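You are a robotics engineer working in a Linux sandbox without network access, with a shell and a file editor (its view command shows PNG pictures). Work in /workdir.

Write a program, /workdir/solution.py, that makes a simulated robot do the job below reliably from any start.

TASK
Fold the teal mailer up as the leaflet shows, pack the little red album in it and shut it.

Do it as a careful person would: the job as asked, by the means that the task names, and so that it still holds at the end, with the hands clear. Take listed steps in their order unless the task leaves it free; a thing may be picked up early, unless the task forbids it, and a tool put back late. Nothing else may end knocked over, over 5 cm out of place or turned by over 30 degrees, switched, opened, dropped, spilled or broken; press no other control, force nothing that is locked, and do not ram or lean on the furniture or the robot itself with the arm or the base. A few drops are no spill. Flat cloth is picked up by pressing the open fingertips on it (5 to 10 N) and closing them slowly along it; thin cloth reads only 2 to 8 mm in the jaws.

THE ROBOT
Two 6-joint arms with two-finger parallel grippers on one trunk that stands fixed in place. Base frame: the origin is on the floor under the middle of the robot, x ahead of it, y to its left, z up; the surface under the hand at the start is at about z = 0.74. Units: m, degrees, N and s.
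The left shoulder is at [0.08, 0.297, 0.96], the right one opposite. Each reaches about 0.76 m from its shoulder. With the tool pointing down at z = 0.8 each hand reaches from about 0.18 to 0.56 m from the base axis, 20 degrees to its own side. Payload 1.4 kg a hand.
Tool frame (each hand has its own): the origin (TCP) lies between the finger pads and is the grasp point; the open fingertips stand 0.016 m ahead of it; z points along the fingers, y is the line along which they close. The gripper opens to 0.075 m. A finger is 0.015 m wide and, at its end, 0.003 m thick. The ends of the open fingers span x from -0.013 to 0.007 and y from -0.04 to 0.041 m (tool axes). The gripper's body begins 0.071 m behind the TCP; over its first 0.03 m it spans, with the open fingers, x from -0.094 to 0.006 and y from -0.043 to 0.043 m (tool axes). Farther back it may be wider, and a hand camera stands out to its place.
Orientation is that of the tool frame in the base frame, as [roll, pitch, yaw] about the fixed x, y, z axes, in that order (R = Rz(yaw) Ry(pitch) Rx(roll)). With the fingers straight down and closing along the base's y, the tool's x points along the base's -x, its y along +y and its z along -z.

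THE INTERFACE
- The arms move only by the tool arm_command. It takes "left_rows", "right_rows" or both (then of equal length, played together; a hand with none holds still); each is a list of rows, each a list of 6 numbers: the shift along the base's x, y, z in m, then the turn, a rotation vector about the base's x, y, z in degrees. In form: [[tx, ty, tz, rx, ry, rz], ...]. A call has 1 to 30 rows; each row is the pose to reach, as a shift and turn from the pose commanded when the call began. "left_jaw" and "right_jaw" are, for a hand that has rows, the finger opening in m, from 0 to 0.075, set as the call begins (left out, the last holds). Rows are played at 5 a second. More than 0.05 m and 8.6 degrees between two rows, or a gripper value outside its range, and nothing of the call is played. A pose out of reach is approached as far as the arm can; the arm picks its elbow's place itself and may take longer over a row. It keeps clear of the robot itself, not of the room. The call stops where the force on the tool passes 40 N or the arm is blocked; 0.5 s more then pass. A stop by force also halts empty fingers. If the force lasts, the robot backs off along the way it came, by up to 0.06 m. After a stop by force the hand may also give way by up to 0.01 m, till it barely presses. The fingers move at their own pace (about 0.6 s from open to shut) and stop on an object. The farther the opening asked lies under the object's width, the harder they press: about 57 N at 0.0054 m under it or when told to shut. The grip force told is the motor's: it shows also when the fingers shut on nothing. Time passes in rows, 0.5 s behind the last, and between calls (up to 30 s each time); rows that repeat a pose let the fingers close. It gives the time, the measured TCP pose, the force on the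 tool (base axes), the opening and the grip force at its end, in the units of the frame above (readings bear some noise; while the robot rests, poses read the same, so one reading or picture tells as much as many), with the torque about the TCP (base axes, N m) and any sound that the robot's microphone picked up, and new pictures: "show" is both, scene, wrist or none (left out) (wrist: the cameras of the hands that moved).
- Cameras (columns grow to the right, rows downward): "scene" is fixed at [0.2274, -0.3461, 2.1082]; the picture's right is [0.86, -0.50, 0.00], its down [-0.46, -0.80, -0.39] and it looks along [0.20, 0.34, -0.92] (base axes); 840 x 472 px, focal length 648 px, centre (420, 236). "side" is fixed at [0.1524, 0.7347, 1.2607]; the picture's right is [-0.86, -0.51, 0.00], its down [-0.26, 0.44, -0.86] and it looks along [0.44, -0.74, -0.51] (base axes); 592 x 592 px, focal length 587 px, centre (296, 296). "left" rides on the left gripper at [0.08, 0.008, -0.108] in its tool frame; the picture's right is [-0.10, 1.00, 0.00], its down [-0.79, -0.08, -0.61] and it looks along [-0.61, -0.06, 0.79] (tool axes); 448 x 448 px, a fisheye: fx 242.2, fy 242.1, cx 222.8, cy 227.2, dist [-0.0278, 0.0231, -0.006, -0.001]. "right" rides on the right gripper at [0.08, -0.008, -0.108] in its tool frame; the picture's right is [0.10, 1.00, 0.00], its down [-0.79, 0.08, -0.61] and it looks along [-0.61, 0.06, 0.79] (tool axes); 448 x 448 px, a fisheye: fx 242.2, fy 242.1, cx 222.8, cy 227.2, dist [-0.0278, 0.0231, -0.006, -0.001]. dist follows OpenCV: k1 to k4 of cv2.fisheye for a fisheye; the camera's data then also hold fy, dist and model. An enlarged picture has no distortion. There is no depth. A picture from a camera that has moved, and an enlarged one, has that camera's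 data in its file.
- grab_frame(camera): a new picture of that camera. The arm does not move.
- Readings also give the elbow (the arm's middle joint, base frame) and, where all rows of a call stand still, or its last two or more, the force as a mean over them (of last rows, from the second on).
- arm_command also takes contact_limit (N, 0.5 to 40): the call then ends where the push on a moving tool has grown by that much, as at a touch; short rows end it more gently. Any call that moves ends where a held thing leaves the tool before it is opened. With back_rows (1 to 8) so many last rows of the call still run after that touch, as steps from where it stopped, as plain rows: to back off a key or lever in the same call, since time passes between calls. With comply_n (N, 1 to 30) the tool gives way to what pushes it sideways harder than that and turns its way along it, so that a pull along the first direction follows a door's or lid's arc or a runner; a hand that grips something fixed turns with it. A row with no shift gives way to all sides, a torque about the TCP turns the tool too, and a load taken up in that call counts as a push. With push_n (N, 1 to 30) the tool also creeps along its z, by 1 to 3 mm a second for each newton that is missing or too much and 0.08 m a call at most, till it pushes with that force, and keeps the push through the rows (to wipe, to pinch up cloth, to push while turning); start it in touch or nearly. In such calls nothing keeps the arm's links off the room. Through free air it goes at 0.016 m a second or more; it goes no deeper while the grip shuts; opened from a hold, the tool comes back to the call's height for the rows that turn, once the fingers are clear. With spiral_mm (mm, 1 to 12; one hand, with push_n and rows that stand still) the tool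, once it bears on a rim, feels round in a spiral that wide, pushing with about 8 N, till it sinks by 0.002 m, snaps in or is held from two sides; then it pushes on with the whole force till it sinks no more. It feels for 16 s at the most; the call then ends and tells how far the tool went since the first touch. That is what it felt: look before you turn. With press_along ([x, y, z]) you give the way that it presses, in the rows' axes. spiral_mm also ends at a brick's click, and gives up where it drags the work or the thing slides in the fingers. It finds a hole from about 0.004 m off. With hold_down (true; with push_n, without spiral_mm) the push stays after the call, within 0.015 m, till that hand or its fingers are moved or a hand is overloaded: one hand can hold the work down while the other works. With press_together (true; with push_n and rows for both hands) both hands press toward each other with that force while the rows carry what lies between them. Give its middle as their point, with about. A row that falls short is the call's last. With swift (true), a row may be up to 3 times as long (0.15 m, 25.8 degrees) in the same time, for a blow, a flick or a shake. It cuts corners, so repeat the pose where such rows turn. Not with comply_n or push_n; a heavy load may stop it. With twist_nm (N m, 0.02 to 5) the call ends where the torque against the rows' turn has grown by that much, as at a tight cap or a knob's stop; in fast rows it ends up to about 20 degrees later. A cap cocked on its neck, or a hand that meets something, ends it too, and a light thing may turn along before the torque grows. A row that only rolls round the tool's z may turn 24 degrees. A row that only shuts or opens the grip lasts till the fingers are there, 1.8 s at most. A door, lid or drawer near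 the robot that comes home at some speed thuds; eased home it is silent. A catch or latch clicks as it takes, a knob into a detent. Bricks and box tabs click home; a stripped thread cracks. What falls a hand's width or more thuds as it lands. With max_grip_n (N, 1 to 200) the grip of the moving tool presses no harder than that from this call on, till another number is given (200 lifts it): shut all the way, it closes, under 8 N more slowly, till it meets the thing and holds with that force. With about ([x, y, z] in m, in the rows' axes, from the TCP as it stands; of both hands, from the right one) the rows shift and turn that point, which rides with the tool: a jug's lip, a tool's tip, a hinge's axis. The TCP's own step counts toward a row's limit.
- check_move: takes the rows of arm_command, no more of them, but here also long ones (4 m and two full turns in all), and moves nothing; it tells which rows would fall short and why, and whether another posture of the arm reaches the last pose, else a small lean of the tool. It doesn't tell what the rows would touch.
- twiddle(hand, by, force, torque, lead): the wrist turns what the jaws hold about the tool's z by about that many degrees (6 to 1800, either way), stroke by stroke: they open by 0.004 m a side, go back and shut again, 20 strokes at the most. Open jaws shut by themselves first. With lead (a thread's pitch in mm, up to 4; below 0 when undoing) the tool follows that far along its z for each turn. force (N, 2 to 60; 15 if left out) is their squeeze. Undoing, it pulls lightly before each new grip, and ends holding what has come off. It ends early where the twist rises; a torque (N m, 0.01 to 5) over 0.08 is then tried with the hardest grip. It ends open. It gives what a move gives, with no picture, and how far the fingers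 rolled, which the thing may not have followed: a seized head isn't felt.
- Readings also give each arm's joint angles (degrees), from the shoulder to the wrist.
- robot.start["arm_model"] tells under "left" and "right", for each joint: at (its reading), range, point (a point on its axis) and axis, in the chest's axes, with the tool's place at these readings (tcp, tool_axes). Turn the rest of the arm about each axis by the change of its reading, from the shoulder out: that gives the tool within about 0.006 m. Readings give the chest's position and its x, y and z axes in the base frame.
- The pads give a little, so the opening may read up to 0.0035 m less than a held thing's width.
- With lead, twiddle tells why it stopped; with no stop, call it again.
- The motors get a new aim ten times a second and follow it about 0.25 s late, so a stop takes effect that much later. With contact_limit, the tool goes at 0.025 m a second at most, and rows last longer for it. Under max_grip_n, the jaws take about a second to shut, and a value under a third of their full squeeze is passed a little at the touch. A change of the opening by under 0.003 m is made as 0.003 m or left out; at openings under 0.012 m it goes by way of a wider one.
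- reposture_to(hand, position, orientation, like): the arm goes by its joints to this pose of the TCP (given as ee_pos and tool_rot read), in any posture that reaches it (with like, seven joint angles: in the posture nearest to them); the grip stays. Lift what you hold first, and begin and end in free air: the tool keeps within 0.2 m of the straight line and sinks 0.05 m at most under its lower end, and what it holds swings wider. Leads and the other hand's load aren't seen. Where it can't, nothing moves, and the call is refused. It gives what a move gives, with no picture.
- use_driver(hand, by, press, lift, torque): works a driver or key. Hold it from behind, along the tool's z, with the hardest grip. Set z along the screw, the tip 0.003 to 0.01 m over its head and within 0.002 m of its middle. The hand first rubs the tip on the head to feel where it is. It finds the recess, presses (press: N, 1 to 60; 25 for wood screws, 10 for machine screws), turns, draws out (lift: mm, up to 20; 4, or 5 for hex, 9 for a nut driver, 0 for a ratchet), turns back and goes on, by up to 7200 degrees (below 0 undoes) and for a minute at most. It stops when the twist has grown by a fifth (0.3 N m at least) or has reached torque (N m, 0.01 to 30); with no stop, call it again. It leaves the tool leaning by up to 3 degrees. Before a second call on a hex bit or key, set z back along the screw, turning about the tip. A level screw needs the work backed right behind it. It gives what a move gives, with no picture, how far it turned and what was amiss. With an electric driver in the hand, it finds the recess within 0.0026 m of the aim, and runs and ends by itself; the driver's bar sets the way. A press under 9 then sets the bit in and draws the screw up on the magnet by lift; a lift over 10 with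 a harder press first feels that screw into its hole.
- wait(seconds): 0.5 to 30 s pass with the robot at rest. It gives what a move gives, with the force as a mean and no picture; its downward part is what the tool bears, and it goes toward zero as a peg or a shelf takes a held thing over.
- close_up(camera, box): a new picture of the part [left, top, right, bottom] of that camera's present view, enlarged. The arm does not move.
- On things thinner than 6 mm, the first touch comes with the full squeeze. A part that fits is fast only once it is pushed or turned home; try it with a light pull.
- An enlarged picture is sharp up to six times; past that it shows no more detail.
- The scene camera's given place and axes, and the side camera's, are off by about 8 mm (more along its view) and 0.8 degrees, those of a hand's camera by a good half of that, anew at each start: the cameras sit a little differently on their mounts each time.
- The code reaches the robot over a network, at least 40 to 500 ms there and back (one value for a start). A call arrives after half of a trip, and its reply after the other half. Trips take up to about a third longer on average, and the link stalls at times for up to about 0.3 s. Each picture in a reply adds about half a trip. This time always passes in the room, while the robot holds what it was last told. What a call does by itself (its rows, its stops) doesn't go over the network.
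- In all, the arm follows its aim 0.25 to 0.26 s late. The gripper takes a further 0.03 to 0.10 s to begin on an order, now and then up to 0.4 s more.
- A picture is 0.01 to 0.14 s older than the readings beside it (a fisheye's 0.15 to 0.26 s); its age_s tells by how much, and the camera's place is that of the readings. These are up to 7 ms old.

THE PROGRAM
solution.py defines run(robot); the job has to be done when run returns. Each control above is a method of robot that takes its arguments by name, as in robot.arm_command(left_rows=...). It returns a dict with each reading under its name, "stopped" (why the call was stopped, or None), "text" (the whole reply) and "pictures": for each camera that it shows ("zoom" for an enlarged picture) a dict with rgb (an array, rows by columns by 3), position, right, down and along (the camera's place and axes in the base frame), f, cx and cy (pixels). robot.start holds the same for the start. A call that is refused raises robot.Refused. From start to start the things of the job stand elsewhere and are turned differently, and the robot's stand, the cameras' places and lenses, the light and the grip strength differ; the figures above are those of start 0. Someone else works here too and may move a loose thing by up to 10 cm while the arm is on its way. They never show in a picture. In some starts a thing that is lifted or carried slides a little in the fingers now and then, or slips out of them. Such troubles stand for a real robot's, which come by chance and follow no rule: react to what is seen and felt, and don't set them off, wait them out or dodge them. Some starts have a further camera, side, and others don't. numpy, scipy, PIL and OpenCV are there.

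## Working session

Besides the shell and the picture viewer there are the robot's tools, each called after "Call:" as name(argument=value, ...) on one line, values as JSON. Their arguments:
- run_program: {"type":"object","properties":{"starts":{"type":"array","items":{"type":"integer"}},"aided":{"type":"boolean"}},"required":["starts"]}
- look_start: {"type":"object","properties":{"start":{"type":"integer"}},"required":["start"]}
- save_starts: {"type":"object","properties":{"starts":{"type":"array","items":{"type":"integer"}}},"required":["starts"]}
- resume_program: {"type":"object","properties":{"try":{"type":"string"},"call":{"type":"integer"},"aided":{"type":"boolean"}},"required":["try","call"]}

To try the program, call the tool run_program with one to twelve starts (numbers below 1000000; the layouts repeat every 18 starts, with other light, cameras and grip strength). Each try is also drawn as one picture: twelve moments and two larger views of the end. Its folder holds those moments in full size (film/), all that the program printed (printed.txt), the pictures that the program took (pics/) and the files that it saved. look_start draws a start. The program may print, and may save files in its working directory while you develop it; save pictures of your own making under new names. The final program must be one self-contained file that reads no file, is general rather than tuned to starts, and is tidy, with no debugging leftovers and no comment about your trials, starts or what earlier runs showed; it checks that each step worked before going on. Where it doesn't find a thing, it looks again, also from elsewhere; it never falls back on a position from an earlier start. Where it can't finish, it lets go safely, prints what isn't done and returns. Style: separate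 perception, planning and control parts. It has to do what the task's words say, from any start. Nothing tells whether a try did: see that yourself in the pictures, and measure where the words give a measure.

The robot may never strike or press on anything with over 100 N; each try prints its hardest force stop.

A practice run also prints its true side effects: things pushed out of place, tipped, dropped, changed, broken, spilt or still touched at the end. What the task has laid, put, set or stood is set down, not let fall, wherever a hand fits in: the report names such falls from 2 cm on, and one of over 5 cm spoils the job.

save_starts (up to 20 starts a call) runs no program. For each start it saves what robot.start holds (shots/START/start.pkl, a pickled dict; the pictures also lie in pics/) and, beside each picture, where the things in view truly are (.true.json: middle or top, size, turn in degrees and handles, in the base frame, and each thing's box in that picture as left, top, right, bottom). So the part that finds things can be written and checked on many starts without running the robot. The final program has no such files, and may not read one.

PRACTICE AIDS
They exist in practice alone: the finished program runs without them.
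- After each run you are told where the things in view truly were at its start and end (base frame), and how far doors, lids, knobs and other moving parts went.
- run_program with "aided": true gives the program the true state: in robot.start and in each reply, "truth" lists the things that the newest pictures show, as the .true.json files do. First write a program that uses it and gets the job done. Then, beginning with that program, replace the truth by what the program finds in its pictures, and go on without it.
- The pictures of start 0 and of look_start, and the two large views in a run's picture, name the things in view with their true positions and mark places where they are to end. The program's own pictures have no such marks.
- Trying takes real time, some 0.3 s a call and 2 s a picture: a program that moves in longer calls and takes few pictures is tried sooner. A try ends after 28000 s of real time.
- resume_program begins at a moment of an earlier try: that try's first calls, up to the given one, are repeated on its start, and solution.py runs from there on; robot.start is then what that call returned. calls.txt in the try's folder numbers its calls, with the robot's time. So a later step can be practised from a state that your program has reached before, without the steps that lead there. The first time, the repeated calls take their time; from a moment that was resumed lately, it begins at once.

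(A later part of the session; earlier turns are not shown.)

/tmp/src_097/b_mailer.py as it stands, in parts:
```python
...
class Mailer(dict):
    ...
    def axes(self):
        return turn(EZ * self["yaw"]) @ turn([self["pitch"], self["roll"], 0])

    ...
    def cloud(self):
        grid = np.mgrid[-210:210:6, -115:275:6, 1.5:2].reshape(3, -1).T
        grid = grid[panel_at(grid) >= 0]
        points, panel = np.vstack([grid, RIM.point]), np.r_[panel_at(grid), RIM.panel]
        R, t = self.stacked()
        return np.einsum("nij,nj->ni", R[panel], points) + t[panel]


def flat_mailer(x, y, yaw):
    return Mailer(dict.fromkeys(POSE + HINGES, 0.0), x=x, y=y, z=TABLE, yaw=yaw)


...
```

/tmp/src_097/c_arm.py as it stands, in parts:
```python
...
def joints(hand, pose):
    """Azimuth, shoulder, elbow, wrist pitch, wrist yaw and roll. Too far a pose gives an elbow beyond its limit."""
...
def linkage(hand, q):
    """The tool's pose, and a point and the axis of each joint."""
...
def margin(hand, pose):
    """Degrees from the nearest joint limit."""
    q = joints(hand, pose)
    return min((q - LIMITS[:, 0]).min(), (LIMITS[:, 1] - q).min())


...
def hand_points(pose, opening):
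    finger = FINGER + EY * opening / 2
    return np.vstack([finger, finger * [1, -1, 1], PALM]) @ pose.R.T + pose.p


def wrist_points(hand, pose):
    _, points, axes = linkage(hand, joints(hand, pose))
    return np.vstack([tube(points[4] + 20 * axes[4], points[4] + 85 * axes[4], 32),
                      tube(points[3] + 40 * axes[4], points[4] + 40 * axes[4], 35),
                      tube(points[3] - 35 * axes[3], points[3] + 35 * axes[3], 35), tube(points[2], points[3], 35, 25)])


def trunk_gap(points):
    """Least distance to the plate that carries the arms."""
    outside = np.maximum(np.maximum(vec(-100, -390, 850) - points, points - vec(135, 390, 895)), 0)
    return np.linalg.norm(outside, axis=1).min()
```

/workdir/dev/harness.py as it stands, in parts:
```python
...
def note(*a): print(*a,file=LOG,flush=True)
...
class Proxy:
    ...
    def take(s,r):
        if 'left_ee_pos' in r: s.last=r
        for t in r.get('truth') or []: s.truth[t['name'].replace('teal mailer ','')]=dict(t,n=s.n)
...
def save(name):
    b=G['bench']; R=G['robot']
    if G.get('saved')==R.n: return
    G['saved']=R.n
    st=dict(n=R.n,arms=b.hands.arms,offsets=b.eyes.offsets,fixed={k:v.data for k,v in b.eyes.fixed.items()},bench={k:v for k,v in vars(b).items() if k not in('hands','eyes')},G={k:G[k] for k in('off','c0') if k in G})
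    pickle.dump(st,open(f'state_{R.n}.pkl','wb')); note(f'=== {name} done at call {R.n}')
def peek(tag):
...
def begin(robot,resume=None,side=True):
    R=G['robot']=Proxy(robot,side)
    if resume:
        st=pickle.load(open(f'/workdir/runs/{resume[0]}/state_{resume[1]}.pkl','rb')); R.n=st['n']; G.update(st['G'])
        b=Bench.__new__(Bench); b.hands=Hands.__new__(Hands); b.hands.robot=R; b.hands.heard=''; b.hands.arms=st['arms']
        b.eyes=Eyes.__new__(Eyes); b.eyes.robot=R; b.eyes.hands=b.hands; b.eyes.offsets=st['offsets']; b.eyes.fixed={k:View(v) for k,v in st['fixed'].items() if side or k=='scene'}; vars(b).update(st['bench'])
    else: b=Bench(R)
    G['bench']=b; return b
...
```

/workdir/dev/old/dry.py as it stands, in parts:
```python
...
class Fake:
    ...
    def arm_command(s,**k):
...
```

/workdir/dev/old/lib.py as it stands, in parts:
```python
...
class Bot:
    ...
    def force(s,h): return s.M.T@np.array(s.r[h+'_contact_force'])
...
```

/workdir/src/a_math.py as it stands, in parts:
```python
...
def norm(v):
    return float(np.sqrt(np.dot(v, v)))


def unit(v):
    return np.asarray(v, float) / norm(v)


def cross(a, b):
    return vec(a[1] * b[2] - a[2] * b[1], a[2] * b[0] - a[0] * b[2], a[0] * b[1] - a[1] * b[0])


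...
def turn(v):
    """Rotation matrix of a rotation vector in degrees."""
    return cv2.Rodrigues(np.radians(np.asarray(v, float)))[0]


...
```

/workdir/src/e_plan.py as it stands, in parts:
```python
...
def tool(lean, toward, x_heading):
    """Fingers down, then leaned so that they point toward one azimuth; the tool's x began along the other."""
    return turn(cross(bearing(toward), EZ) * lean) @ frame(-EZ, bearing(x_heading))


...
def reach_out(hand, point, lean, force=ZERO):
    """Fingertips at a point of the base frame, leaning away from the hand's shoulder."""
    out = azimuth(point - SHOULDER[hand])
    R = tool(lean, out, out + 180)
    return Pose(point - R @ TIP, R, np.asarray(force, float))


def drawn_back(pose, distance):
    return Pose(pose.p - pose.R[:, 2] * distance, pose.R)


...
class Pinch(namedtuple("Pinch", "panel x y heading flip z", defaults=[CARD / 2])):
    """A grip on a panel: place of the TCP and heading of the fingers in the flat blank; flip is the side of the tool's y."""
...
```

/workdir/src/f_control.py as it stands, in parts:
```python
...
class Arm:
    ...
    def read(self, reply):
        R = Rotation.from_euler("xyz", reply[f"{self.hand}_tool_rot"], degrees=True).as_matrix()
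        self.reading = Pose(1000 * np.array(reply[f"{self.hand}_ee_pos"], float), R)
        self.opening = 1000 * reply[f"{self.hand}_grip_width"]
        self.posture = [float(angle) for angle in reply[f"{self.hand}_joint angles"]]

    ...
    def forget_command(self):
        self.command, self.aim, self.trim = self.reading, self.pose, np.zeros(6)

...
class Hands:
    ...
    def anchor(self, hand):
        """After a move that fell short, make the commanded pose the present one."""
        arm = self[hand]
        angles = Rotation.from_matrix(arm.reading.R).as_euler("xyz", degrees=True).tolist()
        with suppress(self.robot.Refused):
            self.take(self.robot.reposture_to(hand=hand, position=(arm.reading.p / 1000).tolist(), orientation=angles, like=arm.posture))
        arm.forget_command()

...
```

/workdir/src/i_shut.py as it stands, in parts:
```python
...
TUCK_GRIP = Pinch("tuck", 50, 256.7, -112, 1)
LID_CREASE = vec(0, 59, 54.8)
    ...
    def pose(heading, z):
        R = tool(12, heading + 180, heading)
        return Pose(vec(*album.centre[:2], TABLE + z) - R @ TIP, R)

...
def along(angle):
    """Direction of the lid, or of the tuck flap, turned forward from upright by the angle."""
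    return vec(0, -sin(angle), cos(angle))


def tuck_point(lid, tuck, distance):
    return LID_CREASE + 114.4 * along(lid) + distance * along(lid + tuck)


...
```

```bash
cd /workdir; cat > solution.py <<'E'
import sys; sys.path.insert(0,'/workdir/dev')
from harness import *
def run(robot):
    b=begin(robot); H=b.hands; h='left'
    def raw(tag,steps):
        z0=H[h].reading.p[2]
        r=robot.arm_command(left_rows=[[0,0,-s/1000,0,0,0] for s in steps]); H.take(r)
        note(tag,'moved',round(H[h].reading.p[2]-z0,1),'Fz',r['left_contact_force'][2],(r['stopped'] or '')[:60]); return r['stopped']
    def touch():
        H[h].forget_command(); r=robot.arm_command(left_rows=[[0,0,0.01,0,0,0]]); H.take(r); H.anchor(h)
        H.go(h,reach_out(h,vec(480,330,790),60),0); H.go(h,reach_out(h,vec(480,330,741),60),step=10)
    H.go(h,reach_out(h,vec(480,330,850),60),0)
    for tag,calls in (('ramp2',[np.arange(1,31)*2.]),('ramp4',[np.arange(1,16)*4.]),('ramp10',[np.arange(1,7)*10.]),('ramp20',[[20,40,60,60,60,60]]),
                      ('calls5',[[2.5,5,5,5]]*12),('calls10',[[5,10,10,10]]*6),('onerow',[[10]]*6),('still',[[15,30],[0]*8,[10],[0]*8,[10],[0]*8])):
        touch()
        for i,c in enumerate(calls):
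            if raw(f'{tag} {i}',list(map(float,c))): break
    touch(); H.go(h,reach_out(h,vec(480,330,850),60),0)
E
```

```text
(no output)
```

Call:
run_program(starts=[12], aided=true)

```text
start 12: the program crashed; ended at 9 s after 5 calls; force stops 1, the hardest at 51 N; side effects: none; picture: runs/102_start12/film.png
truly, at the start (base frame, m): teal mailer middle [0.403, -0.002, 0.741], turned -78.0 degrees; little red album middle [0.63, -0.173, 0.751], turned -137.0 degrees; teal mailer inside top [0.407, -0.001, 0.743], turned -78.0 degrees; teal mailer left front ear middle [0.298, 0.094, 0.741], turned to -0.0 degrees (shut 90.0, open 0.0); teal mailer left wall top middle [0.373, 0.145, 0.741], turned to 0.0 degrees (shut 90.0, open 0.0); teal mailer left outer wall middle [0.379, 0.115, 0.741], turned to -0.0 degrees (shut 90.0, open 0.0); teal mailer left inner wall middle [0.367, 0.173, 0.741], turned to 0.0 degrees (shut 90.0, open 0.0); teal mailer right front ear middle [0.344, -0.133, 0.741], turned to -0.0 degrees (shut 90.0, open 0.0); teal mailer front wall middle [0.32, -0.019, 0.741], turned to 0.0 degrees (shut 90.0, open 0.0); teal mailer left back ear middle [0.463, 0.128, 0.741], turned to 0.0 degrees (shut 90.0, open 0.0); teal mailer right outer wall middle [0.428, -0.12, 0.741], turned to -0.0 degrees (shut 90.0, open 0.0); teal mailer right wall top middle [0.434, -0.149, 0.741], turned to 0.0 degrees (shut 90.0, open 0.0); teal mailer right inner wall middle [0.439, -0.178, 0.741], turned to 0.0 degrees (shut 90.0, open 0.0); teal mailer back wall middle [0.487, 0.015, 0.741], turned to -0.0 degrees (shut 90.0, open 0.0); teal mailer right back ear middle [0.509, -0.099, 0.741], turned to 0.0 degrees (shut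 90.0, open 0.0); teal mailer left lid wing middle [0.55, 0.131, 0.741], turned to 0.0 degrees (shut 90.0, open 0.0)
truly, at the end (base frame, m): teal mailer middle [0.403, -0.002, 0.741], turned -78.0 degrees; little red album middle [0.63, -0.173, 0.751], turned -137.0 degrees; teal mailer inside top [0.407, -0.001, 0.743], turned -78.0 degrees; teal mailer left inner wall middle [0.367, 0.173, 0.741], turned to 0.0 degrees (shut 90.0, open 0.0); teal mailer left back ear middle [0.463, 0.128, 0.741], turned to 0.0 degrees (shut 90.0, open 0.0); teal mailer left wall top middle [0.373, 0.145, 0.741], turned to 0.0 degrees (shut 90.0, open 0.0); teal mailer left lid wing middle [0.55, 0.131, 0.741], turned to 0.0 degrees (shut 90.0, open 0.0); teal mailer left outer wall middle [0.379, 0.115, 0.741], turned to -0.0 degrees (shut 90.0, open 0.0); teal mailer right front ear middle [0.344, -0.133, 0.741], turned to -0.0 degrees (shut 90.0, open 0.0); teal mailer front wall middle [0.32, -0.019, 0.741], turned to 0.0 degrees (shut 90.0, open 0.0); teal mailer right outer wall middle [0.428, -0.12, 0.741], turned to -0.0 degrees (shut 90.0, open 0.0); teal mailer right wall top middle [0.434, -0.149, 0.741], turned to 0.0 degrees (shut 90.0, open 0.0); teal mailer right inner wall middle [0.439, -0.178, 0.741], turned to 0.0 degrees (shut 90.0, open 0.0); teal mailer left front ear middle [0.298, 0.094, 0.741], turned to -0.0 degrees (shut 90.0, open 0.0); teal mailer right back ear middle [0.509, -0.099, 0.741], turned to 0.0 degrees (shut 90.0, open 0.0); teal mailer back wall middle [0.487, 0.015, 0.741], turned to -0.0 degrees (shut 90.0, open 0.0)
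truly, parts that move: teal mailer left front ear turns from 90 (shut) to 0 (open) degrees: -0 at the start, -0 to -0 on the way, -0 at the end; teal mailer left wall top turns from 90 (shut) to 0 (open) degrees: 0 at the start, 0 to 0 on the way, 0 at the end; teal mailer left outer wall turns from 90 (shut) to 0 (open) degrees: -0 at the start, -0 to -0 on the way, -0 at the end; teal mailer left inner wall turns from 90 (shut) to 0 (open) degrees: 0 at the start, 0 to 0 on the way, 0 at the end; teal mailer right front ear turns from 90 (shut) to 0 (open) degrees: -0 at the start, -0 to -0 on the way, -0 at the end; teal mailer front wall turns from 90 (shut) to 0 (open) degrees: 0 at the start, 0 to 0 on the way, 0 at the end; teal mailer left back ear turns from 90 (shut) to 0 (open) degrees: 0 at the start, 0 to 0 on the way, 0 at the end; teal mailer right outer wall turns from 90 (shut) to 0 (open) degrees: -0 at the start, -0 to -0 on the way, -0 at the end
Traceback (most recent call last):
  File "solution.py", line 15, in run
    touch()
    ~~~~~^^
  File "solution.py", line 11, in touch
    H.go(h,reach_out(h,vec(480,330,790),60),0); H.go(h,reach_out(h,vec(480,330,741),60),step=10)
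                                                ~~~~^^^^^^^^^^^^^^^^^^^^^^^^^^^^^^^^^^^^^^^^^^^^
  File "/workdir/src/f_control.py", line 121, in go
    self.move({hand: way}, {} if jaw is None else {hand: jaw}, **options)
    ~~~~~~~~~^^^^^^^^^^^^^^^^^^^^^^^^^^^^^^^^^^^^^^^^^^^^^^^^^^^^^^^^^^^^
  File "/workdir/src/f_control.py", line 85, in move
    self.play({hand: way[first:first + 30] for hand, way in aims.items()}, jaws, options)
    ~~~~~~~~~^^^^^^^^^^^^^^^^^^^^^^^^^^^^^^^^^^^^^^^^^^^^^^^^^^^^^^^^^^^^^^^^^^^^^^^^^^^^
  File "/workdir/src/f_control.py", line 102, in play
    raise (Halt if "held thing" in reason or "blocked" in reason else Setback)(reason)
a_math.Setback: stopped in row 7 (left hand): the force on the tool passed its limit at 51 N (the readings are from after the stop); the commanded pose is now the measured one
```

```bash
cd /workdir; cat runs/102_start12/notes.txt | cut -c1-120
```

```text
   ! 4 ['stopped in row 7 (left hand): the force on the tool passed its limit at 51 N (the readings are from after the s
```

```bash
cd /workdir; sed -i 's/reach_out(h,vec(480,330,\([0-9]*\)),60)/P(\1)/g; s/^def run(robot):/def P(z): R=tool(50,0,-90); return Pose(vec(480,330,z)-R@TIP,R)\ndef run(robot):/' solution.py; python - <<'E'
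import sys; sys.path.insert(0,'/workdir/src')
from e_plan import *
R=tool(50,0,-90); p=Pose(vec(480,330,741)-R@TIP,R); print(joints('left',p), hand_points(p,0)[:,2].min())
E
```

```text
[ 14.38091721  42.12316182 143.24349687 -54.46615598 -10.96797973
 -80.64112209] 738.7634950873593
```

Call:
run_program(starts=[12], aided=true)

```text
start 12: the program crashed; ended at 30 s after 15 calls; force stops 2, the hardest at 40 N; side effects: none; picture: runs/103_start12/film.png
truly, at the start (base frame, m): teal mailer middle [0.403, -0.002, 0.741], turned -78.0 degrees; little red album middle [0.63, -0.173, 0.751], turned -137.0 degrees; teal mailer inside top [0.407, -0.001, 0.743], turned -78.0 degrees; teal mailer left front ear middle [0.298, 0.094, 0.741], turned to -0.0 degrees (shut 90.0, open 0.0); teal mailer left wall top middle [0.373, 0.145, 0.741], turned to 0.0 degrees (shut 90.0, open 0.0); teal mailer left outer wall middle [0.379, 0.115, 0.741], turned to -0.0 degrees (shut 90.0, open 0.0); teal mailer left inner wall middle [0.367, 0.173, 0.741], turned to 0.0 degrees (shut 90.0, open 0.0); teal mailer right front ear middle [0.344, -0.133, 0.741], turned to -0.0 degrees (shut 90.0, open 0.0); teal mailer front wall middle [0.32, -0.019, 0.741], turned to 0.0 degrees (shut 90.0, open 0.0); teal mailer left back ear middle [0.463, 0.128, 0.741], turned to 0.0 degrees (shut 90.0, open 0.0); teal mailer right outer wall middle [0.428, -0.12, 0.741], turned to -0.0 degrees (shut 90.0, open 0.0); teal mailer right wall top middle [0.434, -0.149, 0.741], turned to 0.0 degrees (shut 90.0, open 0.0); teal mailer right inner wall middle [0.439, -0.178, 0.741], turned to 0.0 degrees (shut 90.0, open 0.0); teal mailer back wall middle [0.487,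 0.015, 0.741], turned to -0.0 degrees (shut 90.0, open 0.0); teal mailer right back ear middle [0.509, -0.099, 0.741], turned to 0.0 degrees (shut 90.0, open 0.0); teal mailer left lid wing middle [0.55, 0.131, 0.741], turned to 0.0 degrees (shut 90.0, open 0.0)
truly, at the end (base frame, m): teal mailer middle [0.403, -0.002, 0.741], turned -78.0 degrees; little red album middle [0.63, -0.173, 0.751], turned -137.0 degrees; teal mailer inside top [0.407, -0.001, 0.743], turned -78.0 degrees; teal mailer left inner wall middle [0.367, 0.173, 0.741], turned to 0.0 degrees (shut 90.0, open 0.0); teal mailer left back ear middle [0.463, 0.128, 0.741], turned to 0.0 degrees (shut 90.0, open 0.0); teal mailer left wall top middle [0.373, 0.145, 0.741], turned to 0.0 degrees (shut 90.0, open 0.0); teal mailer left lid wing middle [0.55, 0.131, 0.741], turned to 0.0 degrees (shut 90.0, open 0.0); teal mailer left outer wall middle [0.379, 0.115, 0.741], turned to -0.0 degrees (shut 90.0, open 0.0); teal mailer right front ear middle [0.344, -0.133, 0.741], turned to -0.0 degrees (shut 90.0, open 0.0); teal mailer front wall middle [0.32, -0.019, 0.741], turned to 0.0 degrees (shut 90.0, open 0.0); teal mailer right outer wall middle [0.428, -0.12, 0.741], turned to -0.0 degrees (shut 90.0, open 0.0); teal mailer right wall top middle [0.434, -0.149, 0.741], turned to 0.0 degrees (shut 90.0, open 0.0); teal mailer right inner wall middle [0.439, -0.178, 0.741], turned to 0.0 degrees (shut 90.0, open 0.0); teal mailer left front ear middle [0.298, 0.094, 0.741], turned to -0.0 degrees (shut 90.0, open 0.0); teal mailer right back ear middle [0.509, -0.099, 0.741], turned to 0.0 degrees (shut 90.0, open 0.0); teal mailer lid middle [0.569, 0.032, 0.741], turned to -0.0 degrees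 (shut 90.0, open 0.0)
truly, parts that move: teal mailer left front ear turns from 90 (shut) to 0 (open) degrees: -0 at the start, -0 to -0 on the way, -0 at the end; teal mailer left wall top turns from 90 (shut) to 0 (open) degrees: 0 at the start, 0 to 0 on the way, 0 at the end; teal mailer left outer wall turns from 90 (shut) to 0 (open) degrees: -0 at the start, -0 to -0 on the way, -0 at the end; teal mailer left inner wall turns from 90 (shut) to 0 (open) degrees: 0 at the start, 0 to 0 on the way, 0 at the end; teal mailer right front ear turns from 90 (shut) to 0 (open) degrees: -0 at the start, -0 to -0 on the way, -0 at the end; teal mailer front wall turns from 90 (shut) to 0 (open) degrees: 0 at the start, 0 to 0 on the way, 0 at the end; teal mailer left back ear turns from 90 (shut) to 0 (open) degrees: 0 at the start, 0 to 0 on the way, 0 at the end; teal mailer right outer wall turns from 90 (shut) to 0 (open) degrees: -0 at the start, -0 to -0 on the way, -0 at the end
Traceback (most recent call last):
  File "solution.py", line 16, in run
    touch()
    ~~~~~^^
  File "solution.py", line 12, in touch
    H.go(h,P(790),0); H.go(h,P(741),step=10)
                      ~~~~^^^^^^^^^^^^^^^^^^
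  File "/workdir/src/f_control.py", line 121, in go
    self.move({hand: way}, {} if jaw is None else {hand: jaw}, **options)
    ~~~~~~~~~^^^^^^^^^^^^^^^^^^^^^^^^^^^^^^^^^^^^^^^^^^^^^^^^^^^^^^^^^^^^
  File "/workdir/src/f_control.py", line 85, in move
    self.play({hand: way[first:first + 30] for hand, way in aims.items()}, jaws, options)
    ~~~~~~~~~^^^^^^^^^^^^^^^^^^^^^^^^^^^^^^^^^^^^^^^^^^^^^^^^^^^^^^^^^^^^^^^^^^^^^^^^^^^^
  File "/workdir/src/f_control.py", line 102, in play
    raise (Halt if "held thing" in reason or "blocked" in reason else Setback)(reason)
a_math.Setback: stopped in row 7 (left hand): the force on the tool passed its limit at 40 N (the readings are from after the stop); the commanded pose is now the measured one
```

```bash
cd /workdir; cat runs/103_start12/notes.txt | cut -c1-120
```

```text
ramp2 0 moved -6.6 Fz 19.2 
ramp4 0 moved 1.1 Fz -0.1 stopped in row 8 (left hand): the force on the tool passed i
   ! 10 ['stopped in row 7 (left hand): the force on the tool passed its limit at 40 N (the readings are from after the 
```

```bash
cd /workdir; cat > dev/t4.py <<'E'
import sys; sys.path.insert(0,'/workdir/src')
from i_shut import *
import itertools
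np.set_printoptions(precision=0,suppress=True,linewidth=200)
def led(hand,pose,contact=TIP):
    q=joints(hand,pose); _,pts,ax=linkage(hand,q)
    give=np.cross(ax,pose.p+pose.R@contact-pts)@pose.force/STIFFNESS
    return linkage(hand,q+give)[0]
def body(hand,pose,o): return np.vstack([hand_points(pose,o),wrist_points(hand,pose)])
def rights(box,xh):
    edge=vec(-23,0,-4); out=[]
    def wedge(lid,tuck,slope,along_lid=0,across=0,up=0):
        point=tuck_point(lid,tuck,46.3); force=along_lid*unit(LID_CREASE-point)+across*along(lid+tuck+90)
        return at(box,point+up*along(90-slope),tool(37-slope,90,-90),edge,force)
    for s in ((53,0,45,0,0,25),(88,0,48,5,3),(87,35,42,6,6),(70,33,38,9),(57,75,28,10)): out.append((wedge(*s),20,edge))
    k=1 if xh==0 else -1
    for lid,tuck,lean,o,push in ((60,47,15,75,1.5),(56,100,24,75,4.3),(59,146,38,31,0)):
        point=tuck_point(lid,tuck,46.3); out.append((at(box,point,turn(lean*EX)@tool(0,0,xh),pad(k*o)-9*EZ,push*unit(LID_CREASE-point)),o,TIP))
    out.append((at(box,tuck_point(75,110,22),turn(26*EX)@tool(0,0,xh),pad(k*38),2.2*along(275)+1.8*along(165)),38,TIP))
    for lid in (30,58,90): out.append((at(box,LID_CREASE+95*along(lid),turn(np.interp(lid,(30,70),(-15,10))*EX)@tool(0,0,xh)),0,TIP))
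    return out
for (x,y,yaw),xh in (((407,5,-58),0),((430,10,-45),0),((430,10,-30),180),((420,30,-30),180),((410,40,-15),180),((400,50,0),180)):
    box=flat_mailer(x,y,yaw); Rs=rights(box,xh)
    RB=[cKDTree(body('right',led('right',p,c),o)) for p,o,c in Rs]
    print((x,y,yaw),xh,'R margins',np.array([min(margin('right',p),margin('right',led('right',p,c))) for p,o,c in Rs]),'trunk',round(min(trunk_gap(hand_points(p,o)) for p,o,c in Rs)))
    res=[]; cloud=cKDTree(box.but(front=90,back=90,lid=45,**{n:90 for n in HINGES if ' ' in n}).cloud())
    for lean,tw,xx in itertools.product((45,55,62),range(-100,1,15),range(-180,180,30)):
        R=tool(lean,tw,xx); p0=at(box,(0,65,47),R)
        if margin('left',p0)<5: continue
        Hp=hand_points(p0,0)
        if Hp[:,2].min()<TABLE+14 or cloud.query(Hp[np.linalg.norm(Hp-p0.p,axis=1)>30])[0].min()<8: continue
        Ls=[led('left',at(box,(0,65,47),R,force=(0,-f,-.35*f))) for f in [.7*max(0,p.force@box.axes[:,1]) for p,o,c in Rs]]
        gaps=np.array([t.query(body('left',L,0))[0].min() for t,L in zip(RB,Ls)])
        res.append((min(gaps[:9]),lean,tw,xx,min(margin('left',L) for L in Ls),norm(Ls[4].p+Ls[4].R@TIP-p0.p-p0.R@TIP),gaps))
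    for r in sorted(res,key=lambda r:-min(r[0],90)+r[5])[:3]: print('    ',np.array(r[:6]),r[6])
box=flat_mailer(407,5,-58); Rs=rights(box,0)
for R in (tool(54,-28,-170),tool(48,-15,-160)):
    Ls=[led('left',at(box,(0,65,47),R,force=(0,-f,-.35*f))) for f in [.7*max(0,p.force@box.axes[:,1]) for p,o,c in Rs]]
    print('now',np.array([cKDTree(body('right',led('right',p,c),o)).query(body('left',L,0))[0].min() for (p,o,c),L in zip(Rs,Ls)]),norm(Ls[4].p-Ls[10].p))
E
python dev/t4.py
```

```text
(407, 5, -58) 0 R margins [ 11.  29.  41.  38.  50.  45.  43.  43.  45. -24.  28.  44.] trunk 85
     [  42.   55.  -55. -120.    6.   29.] [112.  67.  42.  64.  60.  70.  47.  58.  70.  82.  59.  78.]
     [  42.   62.  -55. -180.    4.   31.] [115.  69.  42.  72.  61.  85.  48.  62.  74.  69.  67.  89.]
     [  35.   55.  -55. -150.    6.   31.] [114.  66.  35.  64.  58.  83.  44.  60.  71.  68.  66.  86.]
(430, 10, -45) 0 R margins [  7.  26.  38.  36.  48.  28.  27.  28.  28. -30.  26.  28.] trunk 133
     [  48.   62.  -55. -120.   26.   30.] [128.  70.  48.  82.  62.  84.  54.  58.  70. 107.  74.  89.]
     [ 44.  55. -70. -30.  13.  31.] [132.  68.  44.  75.  64.  84.  50.  59.  72. 101.  96.  95.]
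     [  42.   62.  -55. -150.   25.   31.] [143.  70.  42.  76.  61.  85.  53.  60.  71.  95.  97.  93.]
(430, 10, -30) 180 R margins [  7.  26.  37.  35.  46.  47.  55.  54.  56. -36.  21.  46.] trunk 156
     [  50.   62.  -70. -150.   25.   26.] [153.  72.  50.  87.  66.  86.  57.  60.  72. 135.  97.  94.]
     [  49.   62.  -70. -180.   24.   27.] [150.  73.  49.  84.  65.  87.  55.  62.  75. 127.  99.  96.]
     [  47.   55.  -70. -120.   32.   26.] [112.  69.  47.  67.  60.  83.  52.  58.  71. 121.  95.  93.]
(420, 30, -30) 180 R margins [  6.  25.  37.  34.  46.  47.  52.  51.  53. -38.  21.  46.] trunk 146
     [  49.   55.  -85. -120.    7.   22.] [114.  62.  49.  69.  54.  84.  54.  58.  71. 109.  92.  94.]
     [  51.   62.  -70. -150.   26.   24.] [153.  72.  51.  87.  66.  86.  57.  60.  72. 134.  97.  94.]
     [  49.   62.  -70. -180.   25.   26.] [144.  73.  49.  85.  66.  87.  55.  62.  75. 126.  99.  96.]
(410, 40, -15) 180 R margins [  6.  25.  36.  33.  43.  41.  55.  63.  61. -38.  17.  41.] trunk 152
     [  53.   62.  -85. -150.   26.   18.] [158.  73.  53.  96.  73.  86.  58.  60.  73. 149.  97.  95.]
     [  53.   62.  -85. -180.   25.   19.] [155.  74.  53.  93.  73.  88.  59.  63.  75. 143.  99.  97.]
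     [  49.   55.  -85. -120.   33.   19.] [114.  71.  49.  76.  61.  84.  55.  58.  72. 112.  92.  94.]
(400, 50, 0) 180 R margins [  6.  26.  35.  32.  39.  34.  46.  56.  51. -37.  13.  35.] trunk 165
     [  53.   62.  -85. -180.   26.   13.] [156.  76.  53.  96.  81.  88.  59.  63.  76. 153.  99.  97.]
     [  53.   62.  -85. -150.   27.   13.] [158.  74.  53.  98.  80.  86.  57.  60.  74. 161.  97.  95.]
     [  52.   62. -100. -180.   25.   13.] [156.  75.  52.  93.  79.  88.  58.  62.  75. 145.  99.  96.]
now [92. 33. 12. 35. 39. 68. 24. 59. 70. 48. 49. 75.] 48.83315033447663
now [72. 22.  4. 21. 25. 50. 12. 50. 56. 26. 28. 55.] 54.52576983512505
```

```bash
cd /workdir; cp -r src /tmp/src_101; grep "^===" runs/101_start{1,4,7,10}/notes.txt | grep "fold_wings\|pack_album\|lower_lid" | sed 's/runs.//; s/.notes.txt:===//; s/done at call//' | tr '\n' ';'; cat dev/dry.py | head -70
cat > dev/t5.py <<'E'
import sys; sys.path.insert(0,'/workdir/src')
from i_shut import *
np.set_printoptions(precision=0,suppress=True,linewidth=200)
for g in (TUCK_GRIP,):
  for goal in ((415,35,-20),(400,40,-20),(410,30,-30),(400,50,-10)):
    out=[]
    for t in np.linspace(0,1,6):
        b=flat_mailer(462+(goal[0]-462)*t,goal[1]*t,-90+(goal[2]+90)*t).but(back=90,lid=52,tuck=-5)
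        p=g.pose(b); out.append(margin('right',p))
    print(goal,np.array(out),joints('right',p),margin('right',drawn_back(p,50)))
E
python dev/t5.py
```

```text
101_start1 pack_album  445;101_start1 fold_wings  472;101_start1 lower_lid  505;101_start4 pack_album  437;101_start4 fold_wings  466;101_start4 lower_lid  499;101_start7 pack_album  467;101_start7 fold_wings  494;101_start7 lower_lid  527;101_start10 pack_album  450;101_start10 fold_wings  477;101_start10 lower_lid  509;#!/usr/bin/env python3
"""dry.py START : runs solution.py against a fake robot that draws the bench's own belief"""
import sys,os,pickle,json,glob,shutil
shutil.rmtree('/tmp/dry',ignore_errors=True); os.makedirs('/tmp/dry'); os.chdir('/tmp/dry')
sys.path.insert(0,'/workdir'); sys.path.insert(0,'/workdir/dev')
import harness; from harness import *
st=sys.argv[1]
class Fake:
    class Refused(Exception): pass
    def __init__(s):
        s.start=pickle.load(open(f'/workdir/shots/{st}/start.pkl','rb')); s.r={k:v for k,v in s.start.items() if k!='pictures'}
        T={t['name']:t for f in glob.glob(f'/workdir/shots/{st}/pics/*.true.json') for t in json.load(open(f))['things']}; m=T['teal mailer']; a=T['little red album']
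        s.box=flat_mailer(m['centre'][0]*1000,m['centre'][1]*1000,m['yaw']); s.album=Album(np.array(a['centre'])*1000,a['yaw']); s.mount={}
        for h in HANDS: A=Arm(h,s.start); v=View(s.start['pictures'][h]); s.mount[h]=(A.reading.R.T@(v.position-A.reading.p),A.reading.R.T@v.axes)
    def rep(s,**k):
        b=G['bench']; r=dict(s.r,stopped=None,text='',heard='click, click',**k)
        for h in HANDS:
            a=b.hands[h]; p,R,_=linkage(h,np.clip(a.errors.read_joints(G.get('aims',{}).get(h,a.aim))+BACKLASH*a.travel,*LIMITS.T))[0]
            r[h+'_ee_pos']=list(p/1000); r[h+'_tool_rot']=list(Rotation.from_matrix(R).as_euler('xyz',degrees=True)); r[h+'_grip_width']=max(a.jaw,s.width(h))/1000
        return r
    def width(s,h):
        b=G['bench']; p=G.get('aims',{}).get(h,b.hands[h].aim).p
        if h=='right' and b.hands[h].jaw==0 and (getattr(s,'held',0) or b.album and norm(p-b.album.centre)<22 and abs(p[2]-b.album.centre[2])<17):
            s.held=1; s.album=Album(p-11*EZ,azimuth(b.hands[h].aim.R[:,1])); return 56
        if h=='right': s.held=0
        if b.box is None: return 0
        for k,(R,t) in b.box.frames().items():
            q=(p-t)@R
            if abs(q[2]-1.5)<6 and panel_at(q)==list(PANELS).index(k): return 9 if k.endswith(('outer','inner')) and b.box[k.split()[0]+' top']>60 else 2.2
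        return 2.2
    def picture(s,cam,box=None):
        b=G['bench']; d=dict(b.eyes.fixed[cam].data if cam in b.eyes.fixed else s.start['pictures'][cam]); H,W=d['rgb'].shape[:2]
        if box: k=min(W/(box[2]-box[0]),H/(box[3]-box[1])); d.update(f=d['f']*k,cx=(d['cx']-box[0])*k,cy=(d['cy']-box[1])*k)
        if cam in HANDS:
            a=b.hands[cam]; A=a.reading.R@s.mount[cam][1]; d.update(position=(a.reading.p+a.reading.R@s.mount[cam][0])/1000,right=A[:,0],down=A[:,1],along=A[:,2])
        v=View(d)
        if cam in HANDS: v.position,v.axes=a.errors.true_camera(v.position,v.axes,a.reading,a.travel)
        else: v.move(b.eyes.offsets[cam])
        im=np.zeros((H,W,3),'u1')+np.array([210,155,100],'u1'); stk=(b.box or s.box).stacked()
        im[painted(by_panel(v.project(rim_points(stk))),(H,W))>0]=(60,150,140)
        im[painted([cv2.convexHull(v.project(album_corners(b.album or s.album)).astype('f4'))[:,0]],(H,W))>0]=(150,50,45)
        d['rgb']=im; return d
    def grab_frame(s,camera): return s.rep(pictures={camera:s.picture(camera)})
    def close_up(s,camera,box): return s.rep(pictures={'zoom':s.picture(camera,box)})
    def __getattr__(s,n): return lambda **k:s.rep()
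play=Hands.play
def checked(self,aims,jaws,options):
    b=G['bench']; worst=[99]*4; n=max(map(len,aims.values())); near={}
    for i in sorted(set(list(range(0,n,3))+[n-1])):
        P={}
        for h in HANDS:
            w=aims[h][i] if h in aims else self[h].aim; P[h]=hand_points(w,jaws.get(h,self[h].jaw)); L=(P[h]-w.p)@w.R
            worst[1]=min(worst[1],trunk_gap(P[h])); worst[2]=min(worst[2],margin(h,w)); worst[3]=min(worst[3],P[h][L[:,2]<-15][:,2].min()-TABLE)
            if i==n-1 and b.box is not None and h in aims:
                for k,(R,t) in b.box.frames().items():
                    q=(P[h][L[:,2]<-25]-t)@R; q=q[panel_at(q)==list(PANELS).index(k)]
                    if len(q) and np.abs(q[:,2]-1.5).min()<6: near[h[0]+':'+ab(k)]=round(np.abs(q[:,2]-1.5).min())
            if b.box is not None and (dw:=cKDTree(b.box.cloud()).query(wrist_points(h,w))[0].min())<15: near[h[0]+':wrist']=round(dw)
            P[h]=np.vstack([P[h],wrist_points(h,w)])
        worst[0]=min(worst[0],cKDTree(P['left']).query(P['right'])[0].min())
    out=[f'{t} {v:.0f}' for t,v,lim in zip(('hands','trunk','joint','table'),worst,(30,28,4,6)) if v<lim]
    if out or near: print(f'call {G["robot"].n+1}:',*out,near or '',[f.name+':'+str(f.lineno) for f in traceback.extract_stack() if f.filename.split('/')[-1][:2] in ('h_','i_','so')][-1])
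    G['aims']={h:w[-1] for h,w in aims.items()}; play(self,aims,jaws,options); G['aims']={}
Hands.play=checked
import solution
t=time.time(); solution.run(Fake()); print('calls',G['robot'].n,f'{time.time()-t:.0f}s'); os.system("grep -v ' look \\|\\] album' notes.txt | tail -%s"%(sys.argv[2] if len(sys.argv)>2 else 20))
(415, 35, -20) [ 42.  38.  31.  16.  -2. -23.] [  22.   29.  103.   33.   49. -141.] -31.66374797981163
(400, 40, -20) [ 42.  38.  32.  17.  -0. -21.] [  23.   26.  107.   30.   49. -139.] -29.52871637288402
(410, 30, -30) [42. 38. 36. 23.  9. -7.] [  23.   20.  118.   15.   45. -125.] -14.763598904922276
(400, 50, -10) [ 42.  38.  28.  10. -12. -36.] [  23.   36.   91.   48.   51. -154.] -44.52617123666997
```

```bash
cd /workdir; python - <<'E'
import re
s=open('dev/t4.py').read()
s=s.replace("edge=vec(-23,0,-4)","edge=vec(-20,0,0)").replace("((53,0,45,0,0,25),(88,0,48,5,3),(87,35,42,6,6),(70,33,38,9),(57,75,28,10))","((53,0,45,0,0,25),(88,0,55,3.3,3),(87,20,48,4,4.5),(86,45,35,3,4.5),(84,62,22,2,5))")
s=s.replace("((60,47,15,75,1.5),(56,100","((72,35,17,75,5.5),(56,100").replace("for lid in (30,58,90)","for lid in (60,75,90)")
s=re.sub(r"in \(\(\(407,5,-58\),0\).*","in (((420,25,-40),180),((410,35,-35),180),((410,35,-35),0)):",s)
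s=s[:s.index("box=flat_mailer(407,5,-58)")]
s+='''
b=flat_mailer(462,0,-90).but({'left wing':92,'right wing':92},back=90,lid=38)
L=body('left',WING_GRIPS['left'].pose(b),0)
for x,h in ((50,-112),(50,-100),(55,-100),(55,-95)):
    g=Pinch("tuck",x,256.7,h,1); e=flat_mailer(410,35,-35).but(back=90,lid=52,tuck=-5)
    print(x,h,[round(cKDTree(L).query(body('right',drawn_back(g.pose(b),d),50))[0].min()) for d in (0,45)],joints('right',g.pose(e)),margin('right',drawn_back(g.pose(e),50)))
'''
open('dev/t4.py','w').write(s)
E
python dev/t4.py
```

```text
(420, 25, -40) 180 R margins [ 5. 13. 26. 47. 67. 42. 41. 41. 43. 27. 42. 43.] trunk 123
     [  57.   62.  -70. -150.    5.   15.] [147.  63.  58.  69.  83.  72.  57.  60.  72.  97.  96.  94.]
     [  55.   62.  -70. -180.    8.   16.] [132.  62.  58.  68.  84.  70.  55.  62.  74.  99.  98.  96.]
     [  56.   62.  -55. -120.   26.   19.] [128.  62.  56.  67.  80.  71.  56.  58.  70.  95.  94.  93.]
(410, 35, -35) 180 R margins [ 5. 13. 26. 47. 67. 46. 45. 45. 46. 26. 43. 46.] trunk 128
     [  57.   62.  -70. -150.   25.   15.] [142.  64.  58.  69.  84.  72.  57.  60.  72.  97.  96.  94.]
     [  55.   62.  -70. -180.   26.   16.] [132.  62.  58.  68.  84.  70.  55.  62.  75.  99.  98.  96.]
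     [  56.   62.  -55. -120.   26.   18.] [128.  62.  56.  67.  82.  71.  57.  58.  71.  95.  94.  93.]
(410, 35, -35) 0 R margins [ 5. 13. 26. 47. 67. 19. 20. 21. 20. 21. 21. 21.] trunk 118
     [  55.   62.  -70. -150.   25.   15.] [142.  64.  58.  69.  84.  72.  55.  60.  72.  97.  96.  94.]
     [  54.   62.  -70. -180.   26.   16.] [132.  62.  58.  68.  84.  70.  54.  62.  74.  98.  98.  96.]
     [  55.   62.  -55. -120.   26.   18.] [128.  62.  56.  67.  82.  70.  55.  58.  71.  76.  87.  89.]
50 -112 [31, 36] [  26.   17.  123.    7.   41. -116.] -5.053841341753369
50 -100 [9, 12] [  31.   13.  130.   -4.   27. -108.] 6.413128908292478
55 -100 [13, 17] [  31.   13.  129.   -4.   27. -109.] 5.656820275730922
55 -95 [7, 7] [  33.   13.  131.   -7.   21. -106.] 9.426489408305386
```

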